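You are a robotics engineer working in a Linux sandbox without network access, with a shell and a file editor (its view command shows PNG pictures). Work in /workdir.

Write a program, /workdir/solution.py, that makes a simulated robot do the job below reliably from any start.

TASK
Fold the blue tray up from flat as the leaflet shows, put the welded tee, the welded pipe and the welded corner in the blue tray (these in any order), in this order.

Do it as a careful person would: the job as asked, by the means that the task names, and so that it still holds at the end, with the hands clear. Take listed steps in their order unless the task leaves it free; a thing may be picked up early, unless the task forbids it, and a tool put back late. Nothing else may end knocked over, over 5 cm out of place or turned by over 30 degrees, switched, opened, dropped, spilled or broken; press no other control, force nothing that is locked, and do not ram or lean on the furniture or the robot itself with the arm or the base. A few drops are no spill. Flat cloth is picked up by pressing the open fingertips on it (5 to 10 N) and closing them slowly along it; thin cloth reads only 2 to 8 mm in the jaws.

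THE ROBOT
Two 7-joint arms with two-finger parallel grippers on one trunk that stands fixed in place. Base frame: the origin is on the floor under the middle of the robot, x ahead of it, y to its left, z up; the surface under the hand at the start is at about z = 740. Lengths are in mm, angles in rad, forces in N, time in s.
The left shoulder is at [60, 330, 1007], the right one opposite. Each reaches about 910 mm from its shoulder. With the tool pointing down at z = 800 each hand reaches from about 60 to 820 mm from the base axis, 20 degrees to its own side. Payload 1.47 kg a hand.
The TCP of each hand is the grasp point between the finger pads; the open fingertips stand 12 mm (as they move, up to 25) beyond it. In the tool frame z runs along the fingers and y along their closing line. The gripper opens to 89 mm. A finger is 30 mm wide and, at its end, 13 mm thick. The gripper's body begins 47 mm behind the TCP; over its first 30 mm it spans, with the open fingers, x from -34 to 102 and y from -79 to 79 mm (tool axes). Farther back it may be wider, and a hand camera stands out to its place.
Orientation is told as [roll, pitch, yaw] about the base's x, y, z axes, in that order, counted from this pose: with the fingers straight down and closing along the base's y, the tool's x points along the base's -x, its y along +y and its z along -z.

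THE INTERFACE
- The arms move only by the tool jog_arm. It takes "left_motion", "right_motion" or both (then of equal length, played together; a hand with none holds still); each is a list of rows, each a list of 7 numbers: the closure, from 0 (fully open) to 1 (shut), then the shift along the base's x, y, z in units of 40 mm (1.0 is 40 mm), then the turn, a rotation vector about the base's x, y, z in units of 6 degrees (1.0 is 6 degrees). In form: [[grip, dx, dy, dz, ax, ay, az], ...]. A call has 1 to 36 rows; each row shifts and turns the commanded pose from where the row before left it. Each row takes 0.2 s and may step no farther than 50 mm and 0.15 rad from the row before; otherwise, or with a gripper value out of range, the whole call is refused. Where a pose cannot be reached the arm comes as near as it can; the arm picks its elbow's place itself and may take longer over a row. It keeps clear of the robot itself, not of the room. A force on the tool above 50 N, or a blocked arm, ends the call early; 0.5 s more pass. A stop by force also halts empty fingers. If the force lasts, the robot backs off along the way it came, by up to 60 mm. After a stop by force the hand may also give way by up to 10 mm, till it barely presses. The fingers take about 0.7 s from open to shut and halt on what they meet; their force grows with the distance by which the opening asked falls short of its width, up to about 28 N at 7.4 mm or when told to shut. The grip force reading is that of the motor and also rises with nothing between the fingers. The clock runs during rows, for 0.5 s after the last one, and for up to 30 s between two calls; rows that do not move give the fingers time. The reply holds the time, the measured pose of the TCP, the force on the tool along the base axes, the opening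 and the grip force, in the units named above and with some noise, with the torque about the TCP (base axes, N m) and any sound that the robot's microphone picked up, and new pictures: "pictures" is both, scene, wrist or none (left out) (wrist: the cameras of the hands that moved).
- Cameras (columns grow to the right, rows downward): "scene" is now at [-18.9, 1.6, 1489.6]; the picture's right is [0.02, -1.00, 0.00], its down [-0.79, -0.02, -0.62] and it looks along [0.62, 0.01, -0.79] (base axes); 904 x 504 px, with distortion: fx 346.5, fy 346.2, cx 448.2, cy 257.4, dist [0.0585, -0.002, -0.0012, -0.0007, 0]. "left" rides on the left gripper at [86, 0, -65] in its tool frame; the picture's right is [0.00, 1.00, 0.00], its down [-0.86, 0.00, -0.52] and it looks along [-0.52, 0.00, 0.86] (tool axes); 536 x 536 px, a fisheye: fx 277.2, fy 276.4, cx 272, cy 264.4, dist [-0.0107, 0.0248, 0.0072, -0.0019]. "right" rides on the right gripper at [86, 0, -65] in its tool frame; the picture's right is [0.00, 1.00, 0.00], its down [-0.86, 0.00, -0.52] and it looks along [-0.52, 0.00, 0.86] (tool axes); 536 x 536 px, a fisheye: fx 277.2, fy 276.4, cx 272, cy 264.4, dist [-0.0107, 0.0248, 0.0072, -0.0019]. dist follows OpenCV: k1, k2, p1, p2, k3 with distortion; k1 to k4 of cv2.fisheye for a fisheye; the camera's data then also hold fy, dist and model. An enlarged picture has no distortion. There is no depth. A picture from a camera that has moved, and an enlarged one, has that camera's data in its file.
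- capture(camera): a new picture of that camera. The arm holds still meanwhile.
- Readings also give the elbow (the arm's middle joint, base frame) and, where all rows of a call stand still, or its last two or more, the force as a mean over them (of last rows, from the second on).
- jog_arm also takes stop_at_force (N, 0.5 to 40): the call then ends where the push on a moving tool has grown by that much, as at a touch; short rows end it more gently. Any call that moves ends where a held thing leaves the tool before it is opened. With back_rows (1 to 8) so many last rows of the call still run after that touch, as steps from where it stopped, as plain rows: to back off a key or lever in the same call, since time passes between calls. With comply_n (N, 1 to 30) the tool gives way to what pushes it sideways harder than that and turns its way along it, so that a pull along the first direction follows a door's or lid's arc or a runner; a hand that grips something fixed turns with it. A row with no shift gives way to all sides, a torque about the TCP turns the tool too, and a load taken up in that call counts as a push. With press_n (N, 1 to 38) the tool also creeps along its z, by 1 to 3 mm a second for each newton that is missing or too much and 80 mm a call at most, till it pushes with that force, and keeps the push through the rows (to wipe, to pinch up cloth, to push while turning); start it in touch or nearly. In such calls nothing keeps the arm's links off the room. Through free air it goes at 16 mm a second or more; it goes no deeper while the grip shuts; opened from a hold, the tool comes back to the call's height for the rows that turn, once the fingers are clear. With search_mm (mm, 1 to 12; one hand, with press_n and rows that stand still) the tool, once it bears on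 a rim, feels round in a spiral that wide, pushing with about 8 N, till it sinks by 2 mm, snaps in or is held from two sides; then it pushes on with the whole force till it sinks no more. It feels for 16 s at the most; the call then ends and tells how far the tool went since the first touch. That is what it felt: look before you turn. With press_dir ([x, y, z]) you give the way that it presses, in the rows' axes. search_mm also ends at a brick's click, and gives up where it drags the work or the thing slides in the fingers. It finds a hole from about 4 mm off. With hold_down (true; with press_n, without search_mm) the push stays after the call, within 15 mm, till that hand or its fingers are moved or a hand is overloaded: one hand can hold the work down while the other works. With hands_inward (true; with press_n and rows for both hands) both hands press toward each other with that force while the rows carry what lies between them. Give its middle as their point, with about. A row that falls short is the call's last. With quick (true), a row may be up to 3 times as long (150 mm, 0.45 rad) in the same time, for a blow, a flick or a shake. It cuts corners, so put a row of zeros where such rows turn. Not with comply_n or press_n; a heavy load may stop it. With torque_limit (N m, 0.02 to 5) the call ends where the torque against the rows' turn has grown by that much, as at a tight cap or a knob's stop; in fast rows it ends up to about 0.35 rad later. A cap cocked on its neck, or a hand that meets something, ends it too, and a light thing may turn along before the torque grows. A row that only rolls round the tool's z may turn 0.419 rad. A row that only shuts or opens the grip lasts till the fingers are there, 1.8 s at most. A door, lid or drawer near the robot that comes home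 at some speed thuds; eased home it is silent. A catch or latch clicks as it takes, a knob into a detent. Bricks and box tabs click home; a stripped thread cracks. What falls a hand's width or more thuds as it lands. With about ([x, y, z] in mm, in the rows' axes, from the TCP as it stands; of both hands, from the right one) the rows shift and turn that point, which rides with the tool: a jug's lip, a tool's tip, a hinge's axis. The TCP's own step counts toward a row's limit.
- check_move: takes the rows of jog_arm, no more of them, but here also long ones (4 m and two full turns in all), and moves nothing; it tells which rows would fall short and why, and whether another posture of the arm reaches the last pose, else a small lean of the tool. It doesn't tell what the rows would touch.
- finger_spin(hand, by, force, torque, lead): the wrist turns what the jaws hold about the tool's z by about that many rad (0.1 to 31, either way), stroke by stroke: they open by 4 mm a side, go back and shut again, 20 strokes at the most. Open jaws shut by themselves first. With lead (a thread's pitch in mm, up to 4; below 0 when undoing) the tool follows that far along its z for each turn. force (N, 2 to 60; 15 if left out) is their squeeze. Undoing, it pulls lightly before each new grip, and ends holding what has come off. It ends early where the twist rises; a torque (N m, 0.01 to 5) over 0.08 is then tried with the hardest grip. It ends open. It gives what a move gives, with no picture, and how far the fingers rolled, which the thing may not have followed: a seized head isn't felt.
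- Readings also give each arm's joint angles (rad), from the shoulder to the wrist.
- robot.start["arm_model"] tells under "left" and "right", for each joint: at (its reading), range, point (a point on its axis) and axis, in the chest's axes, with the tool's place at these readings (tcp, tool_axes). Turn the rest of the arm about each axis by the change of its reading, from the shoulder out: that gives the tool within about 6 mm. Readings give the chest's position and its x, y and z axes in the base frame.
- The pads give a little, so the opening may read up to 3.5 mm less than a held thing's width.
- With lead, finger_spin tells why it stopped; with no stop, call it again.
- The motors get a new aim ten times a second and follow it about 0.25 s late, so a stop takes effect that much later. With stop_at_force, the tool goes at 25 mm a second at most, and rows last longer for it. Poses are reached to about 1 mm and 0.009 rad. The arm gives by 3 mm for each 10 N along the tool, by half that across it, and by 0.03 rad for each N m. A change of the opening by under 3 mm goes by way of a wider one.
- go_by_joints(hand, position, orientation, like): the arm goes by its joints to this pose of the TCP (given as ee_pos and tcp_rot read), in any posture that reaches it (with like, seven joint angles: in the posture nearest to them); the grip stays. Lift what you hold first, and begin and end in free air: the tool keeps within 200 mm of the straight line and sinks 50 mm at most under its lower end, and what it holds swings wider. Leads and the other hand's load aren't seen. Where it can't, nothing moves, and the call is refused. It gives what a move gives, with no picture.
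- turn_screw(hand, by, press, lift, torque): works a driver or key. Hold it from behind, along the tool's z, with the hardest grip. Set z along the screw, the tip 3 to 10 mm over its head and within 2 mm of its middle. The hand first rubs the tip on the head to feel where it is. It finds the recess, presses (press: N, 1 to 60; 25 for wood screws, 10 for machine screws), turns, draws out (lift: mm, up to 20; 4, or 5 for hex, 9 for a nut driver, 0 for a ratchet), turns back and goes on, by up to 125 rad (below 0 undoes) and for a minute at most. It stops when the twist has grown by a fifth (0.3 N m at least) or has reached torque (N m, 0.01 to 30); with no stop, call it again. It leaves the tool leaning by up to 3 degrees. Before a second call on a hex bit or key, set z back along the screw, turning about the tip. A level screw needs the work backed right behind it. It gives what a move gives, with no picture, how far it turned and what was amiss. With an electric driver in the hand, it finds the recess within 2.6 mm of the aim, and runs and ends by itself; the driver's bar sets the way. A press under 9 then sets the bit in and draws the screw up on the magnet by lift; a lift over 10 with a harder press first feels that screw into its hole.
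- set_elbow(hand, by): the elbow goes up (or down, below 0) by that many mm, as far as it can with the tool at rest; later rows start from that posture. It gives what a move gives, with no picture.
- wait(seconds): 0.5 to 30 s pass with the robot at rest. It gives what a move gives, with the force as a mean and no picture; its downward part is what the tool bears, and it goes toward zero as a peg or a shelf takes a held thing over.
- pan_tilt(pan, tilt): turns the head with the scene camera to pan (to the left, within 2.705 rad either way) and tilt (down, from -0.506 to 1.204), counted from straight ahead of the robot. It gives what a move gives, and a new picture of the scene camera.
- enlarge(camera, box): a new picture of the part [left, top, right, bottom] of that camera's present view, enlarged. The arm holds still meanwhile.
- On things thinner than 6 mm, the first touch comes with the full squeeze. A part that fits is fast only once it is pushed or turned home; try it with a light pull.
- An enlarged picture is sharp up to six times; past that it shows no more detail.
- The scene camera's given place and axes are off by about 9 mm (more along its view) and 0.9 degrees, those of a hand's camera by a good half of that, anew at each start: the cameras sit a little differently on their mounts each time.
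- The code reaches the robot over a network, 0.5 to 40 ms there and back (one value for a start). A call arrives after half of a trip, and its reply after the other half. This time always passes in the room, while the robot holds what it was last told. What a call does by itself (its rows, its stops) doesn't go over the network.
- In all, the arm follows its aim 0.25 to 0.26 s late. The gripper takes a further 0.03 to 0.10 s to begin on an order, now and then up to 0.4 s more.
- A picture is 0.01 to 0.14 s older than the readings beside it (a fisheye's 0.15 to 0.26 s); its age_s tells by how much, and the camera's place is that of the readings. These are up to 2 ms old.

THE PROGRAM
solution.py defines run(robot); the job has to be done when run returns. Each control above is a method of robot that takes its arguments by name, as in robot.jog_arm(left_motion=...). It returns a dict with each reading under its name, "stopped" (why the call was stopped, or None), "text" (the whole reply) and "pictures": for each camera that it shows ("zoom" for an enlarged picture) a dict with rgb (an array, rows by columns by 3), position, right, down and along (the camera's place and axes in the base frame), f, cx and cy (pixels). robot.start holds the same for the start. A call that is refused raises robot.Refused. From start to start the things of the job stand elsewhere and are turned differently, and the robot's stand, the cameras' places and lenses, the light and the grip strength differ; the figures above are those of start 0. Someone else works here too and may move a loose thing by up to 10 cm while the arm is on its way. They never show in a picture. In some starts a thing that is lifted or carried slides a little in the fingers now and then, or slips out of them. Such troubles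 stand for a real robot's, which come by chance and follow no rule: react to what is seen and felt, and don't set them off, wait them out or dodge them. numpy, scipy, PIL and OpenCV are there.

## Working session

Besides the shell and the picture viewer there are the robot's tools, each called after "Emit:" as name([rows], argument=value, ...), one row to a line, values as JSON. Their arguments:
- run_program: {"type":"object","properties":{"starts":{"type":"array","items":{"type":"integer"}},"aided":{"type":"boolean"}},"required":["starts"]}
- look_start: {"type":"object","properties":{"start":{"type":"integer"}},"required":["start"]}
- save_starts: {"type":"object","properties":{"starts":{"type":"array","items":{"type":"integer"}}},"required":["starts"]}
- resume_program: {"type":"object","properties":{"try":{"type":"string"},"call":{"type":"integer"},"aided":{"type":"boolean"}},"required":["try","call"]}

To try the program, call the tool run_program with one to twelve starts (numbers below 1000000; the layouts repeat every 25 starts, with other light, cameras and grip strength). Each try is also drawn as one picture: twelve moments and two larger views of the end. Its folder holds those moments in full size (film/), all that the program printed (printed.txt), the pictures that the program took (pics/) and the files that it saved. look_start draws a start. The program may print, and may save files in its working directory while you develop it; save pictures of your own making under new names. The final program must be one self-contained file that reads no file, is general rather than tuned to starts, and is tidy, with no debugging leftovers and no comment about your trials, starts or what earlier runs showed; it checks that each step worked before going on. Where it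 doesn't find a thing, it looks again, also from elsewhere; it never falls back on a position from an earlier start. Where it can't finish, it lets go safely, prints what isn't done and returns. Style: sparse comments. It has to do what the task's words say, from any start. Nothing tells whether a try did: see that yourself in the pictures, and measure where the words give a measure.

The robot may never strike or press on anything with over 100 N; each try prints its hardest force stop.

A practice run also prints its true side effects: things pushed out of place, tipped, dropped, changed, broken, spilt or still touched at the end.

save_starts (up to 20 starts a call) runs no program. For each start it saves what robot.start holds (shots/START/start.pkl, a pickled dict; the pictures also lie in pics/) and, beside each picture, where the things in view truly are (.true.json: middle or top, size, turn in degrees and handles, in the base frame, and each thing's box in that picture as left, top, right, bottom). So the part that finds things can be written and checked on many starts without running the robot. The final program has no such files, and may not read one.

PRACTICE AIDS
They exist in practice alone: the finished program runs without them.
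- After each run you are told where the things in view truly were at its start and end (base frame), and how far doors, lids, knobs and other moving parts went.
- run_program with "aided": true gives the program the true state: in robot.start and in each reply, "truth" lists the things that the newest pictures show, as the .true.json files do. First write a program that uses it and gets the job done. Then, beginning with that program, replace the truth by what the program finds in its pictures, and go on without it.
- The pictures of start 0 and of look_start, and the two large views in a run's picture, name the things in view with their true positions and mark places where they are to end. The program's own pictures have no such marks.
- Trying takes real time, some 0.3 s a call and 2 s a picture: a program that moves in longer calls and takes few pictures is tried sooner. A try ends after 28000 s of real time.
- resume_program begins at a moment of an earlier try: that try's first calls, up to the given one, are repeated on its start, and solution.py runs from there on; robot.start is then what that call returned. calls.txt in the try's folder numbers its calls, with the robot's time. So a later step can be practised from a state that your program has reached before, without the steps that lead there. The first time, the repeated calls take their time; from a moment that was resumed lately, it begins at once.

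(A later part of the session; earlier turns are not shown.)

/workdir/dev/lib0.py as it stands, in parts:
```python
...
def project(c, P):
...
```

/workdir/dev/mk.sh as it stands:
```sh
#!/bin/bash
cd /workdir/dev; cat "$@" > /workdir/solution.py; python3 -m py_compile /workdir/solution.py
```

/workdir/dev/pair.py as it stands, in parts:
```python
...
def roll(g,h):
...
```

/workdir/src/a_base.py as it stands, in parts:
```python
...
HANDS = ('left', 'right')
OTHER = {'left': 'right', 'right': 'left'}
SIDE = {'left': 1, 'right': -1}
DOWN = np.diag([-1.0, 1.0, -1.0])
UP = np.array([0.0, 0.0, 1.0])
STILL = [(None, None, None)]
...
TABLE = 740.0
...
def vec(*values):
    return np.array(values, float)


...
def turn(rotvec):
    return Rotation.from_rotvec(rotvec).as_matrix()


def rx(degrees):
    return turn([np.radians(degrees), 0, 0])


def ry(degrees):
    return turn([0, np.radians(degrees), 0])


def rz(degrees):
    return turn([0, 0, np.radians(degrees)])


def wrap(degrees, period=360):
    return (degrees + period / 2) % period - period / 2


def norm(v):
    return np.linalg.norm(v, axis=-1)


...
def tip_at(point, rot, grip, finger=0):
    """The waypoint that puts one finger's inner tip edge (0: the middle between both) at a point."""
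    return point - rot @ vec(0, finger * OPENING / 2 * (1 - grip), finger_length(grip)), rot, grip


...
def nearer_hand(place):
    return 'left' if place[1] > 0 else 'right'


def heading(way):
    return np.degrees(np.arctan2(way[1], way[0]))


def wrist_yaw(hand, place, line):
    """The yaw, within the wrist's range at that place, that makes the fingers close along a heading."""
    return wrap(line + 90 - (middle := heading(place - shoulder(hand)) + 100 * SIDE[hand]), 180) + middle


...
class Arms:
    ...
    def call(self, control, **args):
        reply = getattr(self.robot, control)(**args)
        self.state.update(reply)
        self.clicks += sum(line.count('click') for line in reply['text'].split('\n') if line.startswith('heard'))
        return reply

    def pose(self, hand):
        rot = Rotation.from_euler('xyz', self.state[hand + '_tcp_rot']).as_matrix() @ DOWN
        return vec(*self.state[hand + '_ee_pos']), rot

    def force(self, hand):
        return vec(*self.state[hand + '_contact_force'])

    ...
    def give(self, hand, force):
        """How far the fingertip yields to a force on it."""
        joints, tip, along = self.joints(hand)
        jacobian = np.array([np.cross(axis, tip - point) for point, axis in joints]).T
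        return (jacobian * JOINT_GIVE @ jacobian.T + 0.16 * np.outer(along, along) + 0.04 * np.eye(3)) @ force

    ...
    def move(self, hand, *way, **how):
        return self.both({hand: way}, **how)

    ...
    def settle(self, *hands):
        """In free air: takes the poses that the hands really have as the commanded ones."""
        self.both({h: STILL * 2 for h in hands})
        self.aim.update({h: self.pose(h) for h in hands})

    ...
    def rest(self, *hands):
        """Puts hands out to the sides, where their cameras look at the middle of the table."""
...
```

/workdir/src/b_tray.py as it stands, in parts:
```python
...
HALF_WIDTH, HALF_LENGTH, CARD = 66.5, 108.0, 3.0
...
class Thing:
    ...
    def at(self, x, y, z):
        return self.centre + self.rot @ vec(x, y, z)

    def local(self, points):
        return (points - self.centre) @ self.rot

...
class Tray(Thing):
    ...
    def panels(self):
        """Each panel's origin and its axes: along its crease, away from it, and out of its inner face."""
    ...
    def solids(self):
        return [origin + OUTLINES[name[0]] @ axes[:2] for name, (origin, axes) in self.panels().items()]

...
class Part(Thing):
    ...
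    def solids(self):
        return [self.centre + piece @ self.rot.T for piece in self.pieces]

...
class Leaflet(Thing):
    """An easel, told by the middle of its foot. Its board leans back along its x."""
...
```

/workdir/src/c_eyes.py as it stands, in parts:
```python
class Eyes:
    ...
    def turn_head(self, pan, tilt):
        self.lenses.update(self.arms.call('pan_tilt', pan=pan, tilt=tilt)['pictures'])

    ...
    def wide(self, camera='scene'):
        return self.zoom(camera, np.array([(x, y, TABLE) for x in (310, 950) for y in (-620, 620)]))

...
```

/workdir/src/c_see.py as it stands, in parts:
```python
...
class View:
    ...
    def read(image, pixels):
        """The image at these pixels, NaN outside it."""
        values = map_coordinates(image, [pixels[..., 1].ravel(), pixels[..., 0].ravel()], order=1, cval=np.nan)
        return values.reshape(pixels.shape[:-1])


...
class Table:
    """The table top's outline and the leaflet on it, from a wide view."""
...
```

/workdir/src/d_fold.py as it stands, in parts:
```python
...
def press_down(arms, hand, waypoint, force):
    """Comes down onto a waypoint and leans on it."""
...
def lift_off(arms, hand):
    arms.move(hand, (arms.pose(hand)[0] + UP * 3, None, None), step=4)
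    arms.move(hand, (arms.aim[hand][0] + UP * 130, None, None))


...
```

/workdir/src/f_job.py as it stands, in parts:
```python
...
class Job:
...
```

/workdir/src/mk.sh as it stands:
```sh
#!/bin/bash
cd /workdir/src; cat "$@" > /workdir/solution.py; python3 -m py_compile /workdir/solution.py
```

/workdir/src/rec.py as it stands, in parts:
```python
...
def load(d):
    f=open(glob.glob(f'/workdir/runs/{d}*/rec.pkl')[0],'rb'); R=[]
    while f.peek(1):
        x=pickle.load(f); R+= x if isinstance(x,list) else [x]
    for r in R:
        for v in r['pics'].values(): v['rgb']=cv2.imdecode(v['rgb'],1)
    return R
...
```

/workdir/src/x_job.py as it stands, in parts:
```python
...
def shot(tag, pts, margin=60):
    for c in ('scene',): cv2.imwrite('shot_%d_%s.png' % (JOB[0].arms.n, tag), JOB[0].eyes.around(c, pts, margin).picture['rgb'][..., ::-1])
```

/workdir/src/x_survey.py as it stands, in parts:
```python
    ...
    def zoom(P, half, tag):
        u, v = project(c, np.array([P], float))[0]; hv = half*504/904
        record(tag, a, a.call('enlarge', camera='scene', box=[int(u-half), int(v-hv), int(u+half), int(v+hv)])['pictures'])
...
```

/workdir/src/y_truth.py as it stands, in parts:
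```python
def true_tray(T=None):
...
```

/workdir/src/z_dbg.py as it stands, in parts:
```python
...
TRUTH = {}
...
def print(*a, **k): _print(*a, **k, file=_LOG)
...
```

View /tmp/m.png

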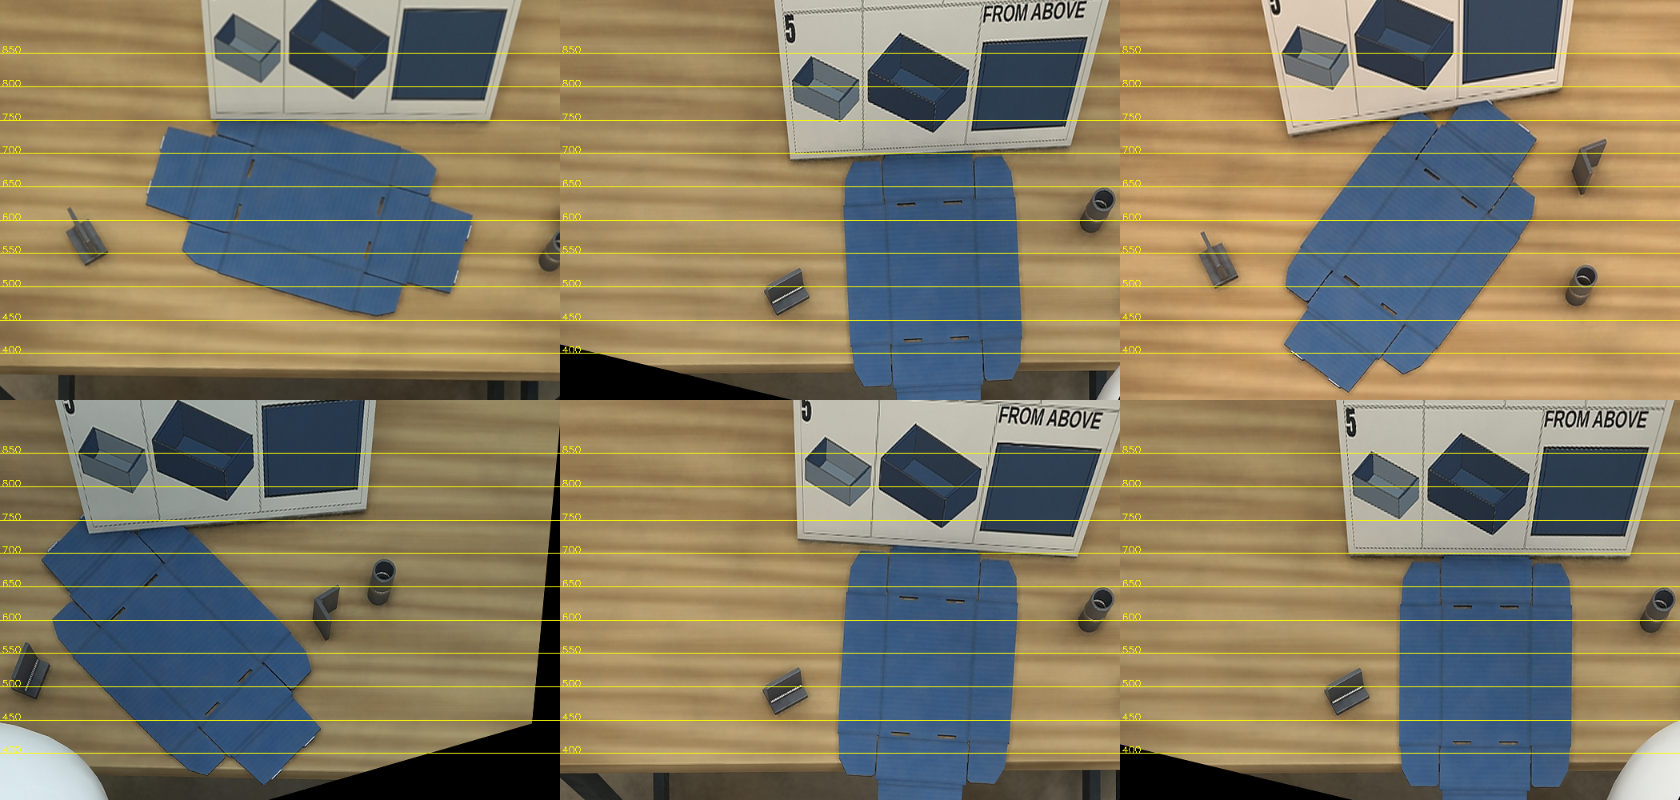

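```bash
cd /workdir/src; python3 -c "import mujoco" 2>&1 | tail -1; python3 - <<'EOF'
import json,glob
for s in (9,):
    d=json.load(open(glob.glob(f'/workdir/shots/{s}/pics/*scene.true.json')[0]))
    for t in (d if isinstance(d,list) else d.get('things',d)):
        print({k:v for k,v in t.items() if k!='box'})
EOF
```

```text
{'name': 'blue tray', 'centre': [564.0, 167.0, 742.0], 'size': [216.0, 133.0, 3.0], 'yaw': -134.0, 'tilt': 1, 'foot_top_z': [740.0, 745.0]}
{'name': 'welded tee', 'centre': [512.0, 396.0, 758.0], 'size': [56.0, 40.0, 36.0], 'yaw': -21.0, 'tilt': 0, 'foot_top_z': [740.0, 776.0]}
{'name': 'blue tray inside', 'top': [566.0, 165.0, 744.0], 'size': [172.0, 106.0], 'yaw': -134.0}
{'name': 'welded pipe', 'centre': [649.0, -130.0, 760.0], 'size': [33.0, 33.0, 40.0], 'yaw': -80.0, 'tilt': 0, 'foot_top_z': [740.0, 780.0]}
{'name': 'welded corner', 'centre': [604.0, -58.0, 758.0], 'size': [40.0, 40.0, 36.0], 'yaw': -148.0, 'tilt': 0, 'foot_top_z': [740.0, 776.0]}
{'name': 'blue tray left front ear', 'centre': [588.0, 332.0, 742.0], 'handles': [[608.0, 347.0, 742.0]], 'moves': 'turns', 'axis': [0.72, -0.69, 0.0], 'pivot': [565.0, 312.0, 742.0], 'now': -0.0, 'shut_open': [90.0, 0.0]}
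{'name': 'blue tray right inner wall', 'centre': [418.0, 17.0, 742.0], 'handles': [[402.0, 0.0, 742.0]], 'moves': 'turns', 'axis': [-0.72, 0.69, -0.01], 'pivot': [440.0, 39.0, 742.0], 'now': -0.0, 'shut_open': [90.0, 0.0]}
{'name': 'blue tray front wall', 'centre': [493.0, 236.0, 742.0], 'moves': 'turns', 'axis': [0.69, 0.72, 0.0], 'pivot': [516.0, 214.0, 741.0], 'now': 0.8, 'shut_open': [90.0, 0.0]}
{'name': 'blue tray right back ear', 'centre': [539.0, 3.0, 745.0], 'handles': [[519.0, -12.0, 744.0]], 'moves': 'turns', 'axis': [-0.72, 0.69, -0.05], 'pivot': [562.0, 23.0, 745.0], 'now': -0.0, 'shut_open': [90.0, 0.0]}
{'name': 'blue tray right wall top', 'centre': [442.0, 42.0, 742.0], 'moves': 'turns', 'axis': [-0.72, 0.69, -0.01], 'pivot': [445.0, 44.0, 742.0], 'now': -0.0, 'shut_open': [90.0, 0.0]}
{'name': 'blue tray right outer wall', 'centre': [466.0, 67.0, 742.0], 'moves': 'turns', 'axis': [-0.72, 0.69, -0.01], 'pivot': [488.0, 90.0, 742.0], 'now': 0.1, 'shut_open': [90.0, 0.0]}
{'name': 'blue tray left outer wall', 'centre': [661.0, 268.0, 744.0], 'moves': 'turns', 'axis': [0.72, -0.69, 0.01], 'pivot': [639.0, 245.0, 742.0], 'now': 2.7, 'shut_open': [90.0, 0.0]}
{'name': 'blue tray left wall top', 'centre': [685.0, 293.0, 745.0], 'moves': 'turns', 'axis': [0.72, -0.69, 0.01], 'pivot': [682.0, 291.0, 745.0], 'now': -0.6, 'shut_open': [90.0, 0.0]}
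{'name': 'blue tray left inner wall', 'centre': [709.0, 318.0, 746.0], 'handles': [[725.0, 335.0, 746.0]], 'moves': 'turns', 'axis': [0.72, -0.69, 0.01], 'pivot': [687.0, 296.0, 746.0], 'now': -1.3, 'shut_open': [90.0, 0.0]}
{'name': 'blue tray right front ear', 'centre': [400.0, 138.0, 742.0], 'handles': [[386.0, 117.0, 742.0]], 'moves': 'turns', 'axis': [-0.72, 0.69, 0.0], 'pivot': [420.0, 161.0, 742.0], 'now': 0.4, 'shut_open': [90.0, 0.0]}
{'name': 'blue tray back wall', 'centre': [634.0, 99.0, 745.0], 'moves': 'turns', 'axis': [-0.69, -0.72, 0.0], 'pivot': [611.0, 121.0, 743.0], 'now': 2.2, 'shut_open': [90.0, 0.0]}
```

```bash
cd /workdir/src; cat > x_jam.py <<'EOF'

def true_leaflet():
    t = TRUTH['leaflet']; yaw = t['yaw']
    return Leaflet(*(vec(*t['centre']) - rz(yaw) @ vec(92, 0, 0))[:2], yaw)
def rel(arms, tag='', cams=('scene',)):
    for c in cams: arms.call('capture', camera=c)
    t, l = true_tray(), true_leaflet(); p = l.local(t.centre)
    deep = max((l.local(s)[:, 0].max(), n) for n, s in zip(t.panels(), t.solids()))
    print(arms.n, tag, 't=%.0f' % arms.state['clock'], *['%s %s %s' % (h[0], arms.pose(h)[0] - (0, 0, 740), arms.force(h)) for h in HANDS],
          '| T %d %d %d L %d %d %d rel %.0f %.0f %.0f deep %.0f %s' % (*t.centre[:2], t.yaw, *l.centre[:2], l.yaw, *p[:2], t.yaw - l.yaw, deep[0], ''.join(map(str, deep[1]))))
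    return t, l
def poker(hand, point, way, lean, force=0, lift=0, arms=None):
    """closed fingers; the leading bottom edge at point; way = horizontal push direction"""
    yaw = wrist_yaw(hand, point, heading(way) + 90)
    rot = turn(np.cross(UP, way) * -np.radians(lean)) @ rz(yaw) @ DOWN
    corner = vec(15 * np.sign(rot[:, 0] @ way), 0, 24.5)
    place = point - rot @ corner
    if arms: place = place - arms.give(hand, -way * force + UP * lift)
    return place, rot, 1
EOF
cat > dev.sh <<'EOF'
#!/bin/bash
cd /workdir/src; ./mk.sh a_base.py b_tray.py c_see.py c_eyes.py d_fold.py e_parts.py f_job.py z_dbg.py y_truth.py x_job.py x_jam.py x_run.py
EOF
cat > x_run.py <<'EOF'
def MAIN(robot):
    job = Job(robot); arms = job.arms
    arms.rest(*HANDS); job.eyes.turn_head(0, 0.9)
    t, l = rel(arms)
    pin = t.at(-60, -85, CARD); face = l.at(6, -135, 14)
    way = (face - pin) * (1, 1, 0); way /= norm(way)
    arms.move('right', poker('right', face - way * 25 + UP * 130, way, 25), poker('right', face - way * 25, way, 25))
    arms.settle('right')
    rot = rz(heading(way) + 90) @ DOWN
    rot = rx(-20) @ rz(wrist_yaw('left', pin, heading(way) + 90)) @ DOWN
    press_down(arms, 'left', tip_at(pin + UP * 2, rot, 1), 36)
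    rel(arms, 'pin')
    for d in range(-8, 110, 6):
        arms.move('right', poker('right', face + way * d, way, 25), *STILL * 4, step=3)
        rel(arms, d)
        if norm(arms.force('right')) > 40: break
    arms.call('wait', seconds=20); rel(arms, 'wait')
    arms.move('right', poker('right', face - way * 25, way, 25), poker('right', face - way * 25 + UP * 130, way, 25))
    lift_off(arms, 'left'); arms.rest(*HANDS); rel(arms, 'end')
    shot('end', [vec(650, -30, 740)], 250)
EOF
./dev.sh
```

```text
(no output)
```

Emit:
run_program(starts=[0], aided=true)

```text
start 0: the program ran to its end; ended at 13 s after 7 calls; force stops 0; side effects: none; picture: runs/075_start0/film.png
truly, at the start (base frame, mm): blue tray middle [618.0, -36.0, 743.0], turned 74.0 degrees; welded tee middle [564.0, 298.0, 758.0], turned 31.0 degrees; blue tray inside top [614.0, -35.0, 744.0], turned 74.0 degrees; welded pipe middle [548.0, -401.0, 760.0], turned -156.0 degrees; welded corner middle [609.0, -439.0, 758.0], turned -97.0 degrees; blue tray right back ear middle [562.0, 120.0, 742.0], turned to 0.4 degrees (shut 90.0, open 0.0); blue tray back wall middle [524.0, -9.0, 742.0], turned to 0.0 degrees (shut 90.0, open 0.0); blue tray right outer wall middle [656.0, 99.0, 742.0], turned to 0.2 degrees (shut 90.0, open 0.0); blue tray right wall top middle [666.0, 133.0, 742.0], turned to 0.0 degrees (shut 90.0, open 0.0); blue tray left back ear middle [488.0, -139.0, 743.0], turned to -0.0 degrees (shut 90.0, open 0.0); blue tray right inner wall middle [675.0, 166.0, 742.0], turned to 0.0 degrees (shut 90.0, open 0.0); blue tray left inner wall middle [561.0, -237.0, 744.0], turned to -0.0 degrees (shut 90.0, open 0.0); blue tray left outer wall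 middle [580.0, -171.0, 744.0], turned to -0.3 degrees (shut 90.0, open 0.0); blue tray right front ear middle [748.0, 68.0, 743.0], turned to 1.5 degrees (shut 90.0, open 0.0); blue tray left wall top middle [571.0, -204.0, 744.0], turned to -0.0 degrees (shut 90.0, open 0.0); blue tray front wall middle [713.0, -62.0, 743.0], turned to 0.3 degrees (shut 90.0, open 0.0)
truly, at the end (base frame, mm): blue tray middle [618.0, -36.0, 743.0], turned 74.0 degrees; welded tee middle [564.0, 298.0, 758.0], turned 31.0 degrees; blue tray inside top [614.0, -35.0, 744.0], turned 74.0 degrees; welded pipe middle [548.0, -401.0, 760.0], turned -156.0 degrees; welded corner middle [609.0, -439.0, 758.0], turned -97.0 degrees; blue tray left inner wall middle [561.0, -237.0, 744.0], turned to -0.0 degrees (shut 90.0, open 0.0); blue tray left wall top middle [571.0, -204.0, 744.0], turned to -0.0 degrees (shut 90.0, open 0.0); long apron middle [604.0, -751.0, 767.0], turned 0.0 degrees; blue tray left outer wall middle [580.0, -171.0, 744.0], turned to -0.3 degrees (shut 90.0, open 0.0); blue tray left back ear middle [488.0, -139.0, 743.0], turned to -0.0 degrees (shut 90.0, open 0.0); blue tray left front ear middle [675.0, -192.0, 744.0], turned to -0.0 degrees (shut 90.0, open 0.0); long apron middle [604.0, -797.0, 767.0], turned 0.0 degrees; blue tray right back ear middle [562.0, 120.0, 742.0], turned to 0.4 degrees (shut 90.0, open 0.0)
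truly, parts that move: blue tray right back ear turns from 90 (shut) to 0 (open) degrees: 0.4 at the start, 0.4 to 0.4 on the way, 0.4 at the end; blue tray back wall turns from 90 (shut) to 0 (open) degrees: 0 at the start, 0 to 0 on the way, 0 at the end; blue tray right outer wall turns from 90 (shut) to 0 (open) degrees: 0.2 at the start, 0.2 to 0.2 on the way, 0.2 at the end; blue tray right wall top turns from 90 (shut) to 0 (open) degrees: 0 at the start, 0 to 0 on the way, 0 at the end; blue tray left back ear turns from 90 (shut) to 0 (open) degrees: -0 at the start, -0 to -0 on the way, -0 at the end; blue tray right inner wall turns from 90 (shut) to 0 (open) degrees: 0 at the start, 0 to 0 on the way, 0 at the end; blue tray left inner wall turns from 90 (shut) to 0 (open) degrees: -0 at the start, -0 to -0 on the way, -0 at the end; blue tray left outer wall turns from 90 (shut) to 0 (open) degrees: -0.3 at the start, -0.3 to -0.3 on the way, -0.3 at the end
```

```bash
cd /workdir; cat runs/075_start0/log.txt | cut -c1-200; python3 - <<'EOF'
import json,glob
for s in range(12):
    for f in glob.glob(f'/workdir/shots/{s}/pics/*.true.json'):
        d=json.load(open(f))
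        print(s,f[-16:],[ (t['centre'],t['yaw']) for t in (d if isinstance(d,list) else d.get('things',d)) if t['name']=='leaflet'],end='; ')
    print()
EOF
```

```text
  File "solution.py", line 1491, in rel
    t, l = true_tray(), true_leaflet(); p = l.local(t.centre)
                        ~~~~~~~~~~~~^^
  File "solution.py", line 1487, in true_leaflet
    t = TRUTH['leaflet']; yaw = t['yaw']
        ~~~~~^^^^^^^^^^^
KeyError: 'leaflet'

0 _scene.true.json []; 0 _right.true.json []; 0 0_left.true.json []; 
1 _scene.true.json []; 1 _right.true.json []; 1 0_left.true.json []; 
2 _scene.true.json []; 2 _right.true.json []; 2 0_left.true.json []; 
3 _scene.true.json [([792.0, -156.0, 873.0], -94.0)]; 3 _right.true.json [([792.0, -156.0, 873.0], -94.0)]; 3 0_left.true.json [([792.0, -156.0, 873.0], -94.0)]; 
4 _scene.true.json []; 4 _right.true.json []; 4 0_left.true.json []; 
5 _scene.true.json []; 5 _right.true.json []; 5 0_left.true.json []; 
6 _scene.true.json []; 6 _right.true.json []; 6 0_left.true.json []; 
7 _scene.true.json []; 7 _right.true.json []; 7 0_left.true.json []; 
8 _scene.true.json []; 8 _right.true.json []; 8 0_left.true.json []; 
9 _scene.true.json []; 9 _right.true.json []; 9 0_left.true.json []; 
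10 _scene.true.json []; 10 _right.true.json []; 10 0_left.true.json []; 
11 _scene.true.json []; 11 _right.true.json []; 11 0_left.true.json []; 
```

```bash
cd /workdir/src; python3 - <<'EOF'
s=open('x_jam.py').read()
i=s.index('def true_leaflet'); j=s.index('def poker')
s=s[:i]+'''def rel(arms, tag='', cams=('scene',)):
    for c in cams: arms.call('capture', camera=c)
    t = true_tray(); L = TRUTH.pop('leaflet', None)
    print(arms.n, tag, 't=%.0f' % arms.state['clock'], *['%s %s %s' % (h[0], arms.pose(h)[0] - (0, 0, 740), arms.force(h)) for h in HANDS],
          '| T %d %d %d' % (*t.centre[:2], t.yaw), *[''.join(map(str, k)) + '=%.0f' % v for k, v in t.bend.items() if abs(v) > 3], (L['centre'], L['yaw']) if L else '')
    return t
def topview(job, name, x0=950, x1=330, y0=420, y1=-420, k=1.2):
    v = job.eyes.zoom('scene', np.array([(x, y, TABLE) for x in (x0, x1) for y in (y0, y1)]))
    X, Y = np.meshgrid(np.arange(x0, x1, -k), np.arange(y0, y1, -k), indexing='ij')
    uv = v.project(np.stack([X, Y, X * 0 + 742], -1)).astype('f4')
    cv2.imwrite(name, cv2.remap(v.picture['rgb'], uv[..., 0], uv[..., 1], cv2.INTER_CUBIC)[..., ::-1])
'''+s[j:]
open('x_jam.py','w').write(s)
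s=open('x_run.py').read()
s=s.replace("t, l = rel(arms)","t = rel(arms); l = Leaflet(752, -96, 0.5); topview(job, 'top0.png')").replace("shot('end', [vec(650, -30, 740)], 250)","topview(job, 'top1.png')")
open('x_run.py','w').write(s)
EOF
./dev.sh
```

```text
(no output)
```

Emit:
run_program(starts=[0], aided=true)

```text
start 0: the program ran to its end; ended at 104 s after 67 calls; force stops 0; side effects: none; picture: runs/076_start0/film.png
truly, at the start (base frame, mm): blue tray middle [618.0, -36.0, 743.0], turned 74.0 degrees; welded tee middle [564.0, 298.0, 758.0], turned 31.0 degrees; blue tray inside top [614.0, -35.0, 744.0], turned 74.0 degrees; welded pipe middle [548.0, -401.0, 760.0], turned -156.0 degrees; welded corner middle [609.0, -439.0, 758.0], turned -97.0 degrees; blue tray right back ear middle [562.0, 120.0, 742.0], turned to 0.4 degrees (shut 90.0, open 0.0); blue tray back wall middle [524.0, -9.0, 742.0], turned to 0.0 degrees (shut 90.0, open 0.0); blue tray right outer wall middle [656.0, 99.0, 742.0], turned to 0.2 degrees (shut 90.0, open 0.0); blue tray right wall top middle [666.0, 133.0, 742.0], turned to 0.0 degrees (shut 90.0, open 0.0); blue tray left back ear middle [488.0, -139.0, 743.0], turned to -0.0 degrees (shut 90.0, open 0.0); blue tray right inner wall middle [675.0, 166.0, 742.0], turned to 0.0 degrees (shut 90.0, open 0.0); blue tray left inner wall middle [561.0, -237.0, 744.0], turned to -0.0 degrees (shut 90.0, open 0.0); blue tray left outer wall middle [580.0, -171.0, 744.0], turned to -0.3 degrees (shut 90.0, open 0.0); blue tray right front ear middle [748.0, 68.0, 743.0], turned to 1.5 degrees (shut 90.0, open 0.0); blue tray left wall top middle [571.0, -204.0, 744.0], turned to -0.0 degrees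 (shut 90.0, open 0.0); blue tray front wall middle [713.0, -62.0, 743.0], turned to 0.3 degrees (shut 90.0, open 0.0)
truly, at the end (base frame, mm): blue tray middle [622.0, -38.0, 742.0], turned 72.0 degrees; welded tee middle [564.0, 298.0, 758.0], turned 31.0 degrees; blue tray inside top [618.0, -37.0, 744.0], turned 72.0 degrees; welded pipe middle [548.0, -401.0, 760.0], turned -156.0 degrees; welded corner middle [609.0, -439.0, 758.0], turned -97.0 degrees; blue tray left inner wall middle [557.0, -237.0, 744.0], turned to -0.0 degrees (shut 90.0, open 0.0); blue tray left wall top middle [568.0, -204.0, 744.0], turned to -0.0 degrees (shut 90.0, open 0.0); long apron middle [604.0, -751.0, 767.0], turned 0.0 degrees; blue tray left outer wall middle [578.0, -171.0, 743.0], turned to 0.4 degrees (shut 90.0, open 0.0); blue tray left back ear middle [488.0, -136.0, 743.0], turned to 0.1 degrees (shut 90.0, open 0.0); blue tray left front ear middle [672.0, -196.0, 744.0], turned to -0.0 degrees (shut 90.0, open 0.0); long apron middle [604.0, -797.0, 767.0], turned 0.0 degrees; blue tray right back ear middle [571.0, 120.0, 742.0], turned to 0.4 degrees (shut 90.0, open 0.0)
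truly, parts that move: blue tray right back ear turns from 90 (shut) to 0 (open) degrees: 0.4 at the start, 0.4 to 0.4 on the way, 0.4 at the end; blue tray back wall turns from 90 (shut) to 0 (open) degrees: 0 at the start, 0 to 1.1 on the way, 0.4 at the end; blue tray right outer wall turns from 90 (shut) to 0 (open) degrees: 0.2 at the start, 0.2 to 0.4 on the way, 0.3 at the end; blue tray right wall top turns from 90 (shut) to 0 (open) degrees: 0 at the start, 0 to 0 on the way, 0 at the end; blue tray left back ear turns from 90 (shut) to 0 (open) degrees: -0 at the start, -0 to 0.1 on the way, 0.1 at the end; blue tray right inner wall turns from 90 (shut) to 0 (open) degrees: 0 at the start, 0 to 0 on the way, 0 at the end; blue tray left inner wall turns from 90 (shut) to 0 (open) degrees: -0 at the start, -0 to -0 on the way, -0 at the end; blue tray left outer wall turns from 90 (shut) to 0 (open) degrees: -0.3 at the start, -0.3 to 0.4 on the way, 0.4 at the end
66 end t=104 l [440.1 459.8 259.8] [-0.3 -0.6  0.2] r [ 439.8 -460.3  260.1] [-0.5  0.6  0.1] | T 622 -38 -18 ([889.0, -78.0, 873.0], -74.0)
```

```bash
cd /workdir; cat runs/076_start0/log.txt | cut -c1-200; python3 -c "
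import cv2,numpy as np
cv2.imwrite('/tmp/m.png',np.hstack([cv2.imread('runs/076_start0/top%d.png'%i) for i in (0,1)]))"
```

```text
7  t=13 l [440.  460.2 259.9] [-0.2 -0.2  0.6] r [ 439.8 -460.1  259.8] [-0.1  0.2  0.3] | T 618 -36 -16 
14 pin t=27 l [537.3 -92.5  28.1] [ 4.7 -5.4 33.4] r [ 717.4 -203.7   29.1] [-0.3  0.4 -0.4] | T 618 -36 -16 ([848.0, -96.0, 874.0], -89.0)
16 -8 t=29 l [537.3 -92.4  28.1] [ 4.7 -5.1 34.2] r [ 730.2 -216.9   31.9] [-0.1 -0.5 -0.4] | T 618 -36 -16 ([848.0, -96.0, 874.0], -89.0)
18 -2 t=31 l [537.2 -92.4  28.1] [ 4.6 -4.  34.5] r [ 735.5 -219.5   31.6] [-0.9 -0.1 -1.1] | T 618 -36 -16 ([849.0, -96.0, 874.0], -89.0)
20 4 t=33 l [537.1 -92.3  28.1] [ 4.3 -5.4 34.2] r [ 738.3 -219.9   31.8] [-5.5  2.   1. ] | T 618 -36 -16 ([850.0, -96.0, 873.0], -89.0)
22 10 t=35 l [537.1 -92.3  28.1] [ 5.1 -5.4 33.8] r [ 741.1 -220.4   31.7] [-9.3  3.2  0.2] | T 618 -36 -16 ([851.0, -95.0, 873.0], -89.0)
24 16 t=37 l [537.3 -92.3  28.1] [ 5.4 -5.4 33.8] r [ 745.  -220.9   32.3] [-13.3   6.    2.2] | T 618 -36 -16 ([853.0, -94.0, 873.0], -88.0)
26 22 t=39 l [537.3 -92.3  28.1] [ 4.6 -5.8 33.3] r [ 749.3 -221.9   32.6] [-13.9   6.5   3.5] | T 618 -36 -16 ([855.0, -93.0, 873.0], -87.0)
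28 28 t=41 l [537.7 -92.4  28.1] [ 6.2 -6.5 33.8] r [ 754.1 -222.5   33. ] [-16.8   8.4   5.6] | T 618 -36 -16 ([857.0, -91.0, 873.0], -86.0)
30 34 t=43 l [537.8 -92.4  28.1] [ 6.3 -7.1 33.6] r [ 759.3 -225.2   34.3] [-16.9   8.9   5.8] | T 619 -36 -16 ([859.0, -89.0, 873.0], -85.0)
32 40 t=45 l [537.9 -92.3  28.2] [ 7.2 -7.6 32.9] r [ 764.3 -228.5   35. ] [-16.3   7.1   5.9] | T 619 -36 -16 ([861.0, -88.0, 873.0], -85.0)
34 46 t=46 l [537.9 -92.3  28.2] [ 6.6 -6.9 33.5] r [ 769.1 -230.4   35.4] [-17.2   8.4   7.1] | T 619 -36 -16 ([863.0, -87.0, 873.0], -84.0)
36 52 t=48 l [538.3 -92.4  28.2] [ 7.6 -7.9 32.3] r [ 774.5 -232.5   35.7] [-18.6   8.9   7.1] | T 619 -36 -16 ([866.0, -86.0, 873.0], -83.0)
38 58 t=50 l [538.4 -92.4  28.3] [ 7.5 -7.8 32.3] r [ 780.  -235.2   36. ] [-19.2   8.8   7.9] | T 620 -36 -16 ([868.0, -85.0, 873.0], -82.0)
40 64 t=52 l [538.6 -92.5  28.4] [ 8.3 -7.1 32.5] r [ 785.2 -239.1   36.2] [-19.    8.    8.6] | T 620 -36 -16 ([870.0, -84.0, 873.0], -81.0)
42 70 t=54 l [538.8 -92.5  28.4] [ 7.7 -7.9 31.7] r [ 790.9 -243.6   36.9] [-17.7   8.9   8.5] | T 620 -37 -16 ([873.0, -83.0, 873.0], -80.0)
44 76 t=56 l [539.  -92.6  28.4] [ 8.3 -7.4 32.4] r [ 796.1 -244.5   36.6] [-20.7   8.8   9.6] | T 620 -37 -16 ([875.0, -82.0, 873.0], -79.0)
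46 82 t=58 l [539.1 -92.3  28.4] [ 9.2 -7.6 32.4] r [ 802.  -249.1   37.1] [-19.3   7.    9.3] | T 621 -37 -16 ([878.0, -81.0, 873.0], -78.0)
48 88 t=60 l [539.2 -92.2  28.4] [ 9.4 -8.4 32.4] r [ 808.1 -253.6   37.3] [-17.3   6.    9. ] | T 621 -37 -17 ([880.0, -80.0, 873.0], -78.0)
50 94 t=62 l [539.3 -92.2  28.4] [ 9.4 -7.8 31.5] r [ 814.  -256.6   37. ] [-17.3   6.4   9.5] | T 621 -38 -17 ([882.0, -79.0, 873.0], -77.0)
52 100 t=64 l [539.5 -92.2  28.4] [ 9.5 -8.4 31.4] r [ 819.1 -261.5   37.1] [-15.7   6.1   9.7] | T 622 -38 -17 ([884.0, -78.0, 873.0], -76.0)
54 106 t=66 l [539.6 -92.2  28.4] [ 9.1 -8.  33.3] r [ 824.4 -266.2   37.1] [-14.1   5.9   8.7] | T 622 -38 -17 ([886.0, -78.0, 873.0], -75.0)
56 wait t=86 l [538.9 -91.3  28.4] [ 6.  -5.2 33.8] r [ 827.7 -273.9   32.5] [-0.6  0.3  0.1] | T 622 -38 -18 ([889.0, -77.0, 873.0], -74.0)
66 end t=104 l [440.1 459.8 259.8] [-0.3 -0.6  0.2] r [ 439.8 -460.3  260.1] [-0.5  0.6  0.1] | T 622 -38 -18 ([889.0, -78.0, 873.0], -74.0)
```

View /tmp/m.png

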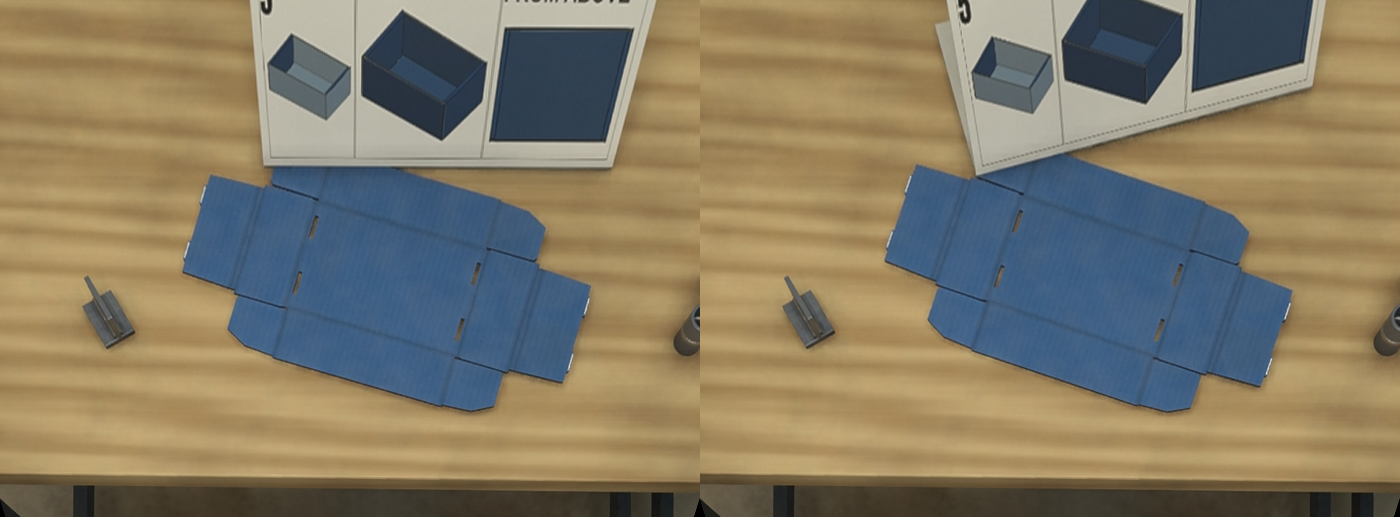

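```bash
cd /workdir/src; cat >> x_jam.py <<'EOF'
def clip(poly, axis, sign, bound):
    out = []
    for a, b in zip(poly, np.roll(poly, -1, axis=0)):
        da, db = sign * (a[axis] - bound), sign * (b[axis] - bound)
        if da >= 0: out.append(a)
        if da * db < 0: out.append(a + (b - a) * da / (da - db))
    return np.array(out).reshape(-1, 2)
def overlaps(t, l):
    res = {}
    for n, s in zip(t.panels(), t.solids()):
        p = l.local(s)[:, :2]
        for axis, sign, bound in ((0, 1, 0), (1, 1, -l.HALF), (1, -1, l.HALF)): p = clip(p, axis, sign, bound) if len(p) else p
        if len(p): res[n] = p
    return res
def true_leaflet():
    t = TRUTH['leaflet']; yaw = wrap(t['yaw'] + 90, 180)
    return Leaflet(*(vec(*t['centre']) - rz(yaw) @ vec(94, 0, 0))[:2], yaw)
def rel(arms, tag='', cams=('scene',)):
    for c in cams: arms.call('capture', camera=c)
    t = true_tray(); l = true_leaflet() if 'leaflet' in TRUTH else None
    print(arms.n, tag, 't=%.0f' % arms.state['clock'], *['%s %s %s' % (h[0], arms.pose(h)[0] - (0, 0, 740), np.round(arms.force(h)).astype(int)) for h in HANDS],
          '| T %d %d %d' % (*t.centre[:2], t.yaw), *[''.join(map(str, k)) + '=%.0f' % v for k, v in t.bend.items() if abs(v) > 4],
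          *(['L %d %d %d |' % (*l.centre[:2], l.yaw)] + ['%s:%.0f' % (''.join(map(str, n))[:1] + ''.join(map(str, n[1:])), p[:, 0].max()) for n, p in overlaps(t, l).items()] if l else []))
    return t, l
EOF
cat > x_run.py <<'EOF'
def MAIN(robot):
    job = Job(robot); arms = job.arms
    arms.rest(*HANDS); job.eyes.turn_head(0, 0.9)
    l = Table(job.eyes.wide()).leaflet; topview(job, 'top0.png'); t, _ = rel(arms)
    ov = overlaps(t, l); yj = np.vstack(list(ov.values()))[:, 1].mean(); yj = np.clip(yj, -155, 155)
    J = l.at(0, yj, 0); push = nearer_hand(J); pinh = OTHER[push]
    cands = [t.at(x, y, CARD) for x in range(-100, 101, 10) for y in range(-90, 91, 10)]
    cands = [c for c in cands if abs(l.local(c)[1] - yj) < 0.35 * -l.local(c)[0] and c[0] > 440]
    pin = max(cands, key=lambda c: min(-l.local(c)[0], 270) + 0.3 * SIDE[pinh] * l.local(c)[1] - 0.5 * abs(l.local(c)[1] - yj))
    print('leaflet', l.centre, l.yaw, 'J', J, push, 'pin', pin, list(ov))
    way = l.rot[:, 0]; rot = l.rot @ ry(-30) @ DOWN
    def face(d, z=16, f=0): return l.at(d + 8, yj, z) - rot @ vec(-15, 0, 12.4) - arms.give(push, -way * f), rot, 0
    arms.move(push, face(-25, 140), face(-25, 20)); arms.settle(push)
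    press_down(arms, pinh, tip_at(pin + UP * 2, rx(-25 * SIDE[pinh]) @ rz(90 * SIDE[pinh]) @ DOWN, 1), 42)
    arms.move(push, face(-10), step=5); rel(arms, 'pin')
    d, f = -10, 0
    for i in range(24):
        if i < 8: f = min(32, f + 4); arms.move(push, face(d, 16, f), *STILL * 3, step=4)
        else: arms.move(push, face(d, 16, f), *STILL * 3, step=4); arms.call('wait', seconds=30)
        now = -arms.force(push) @ way
        if i >= 7: rel(arms, '%.0f' % d)
        if i > 8 and now < 5: break
        d += np.clip(0.6 * (f - now), -5, 7)
    arms.move(push, face(d, 16, 0), face(d - 30, 20), step=5); arms.move(push, face(d - 30, 140))
    lift_off(arms, pinh); arms.rest(*HANDS); rel(arms, 'end')
    topview(job, 'top1.png')
EOF
./dev.sh
```

```text
(no output)
```

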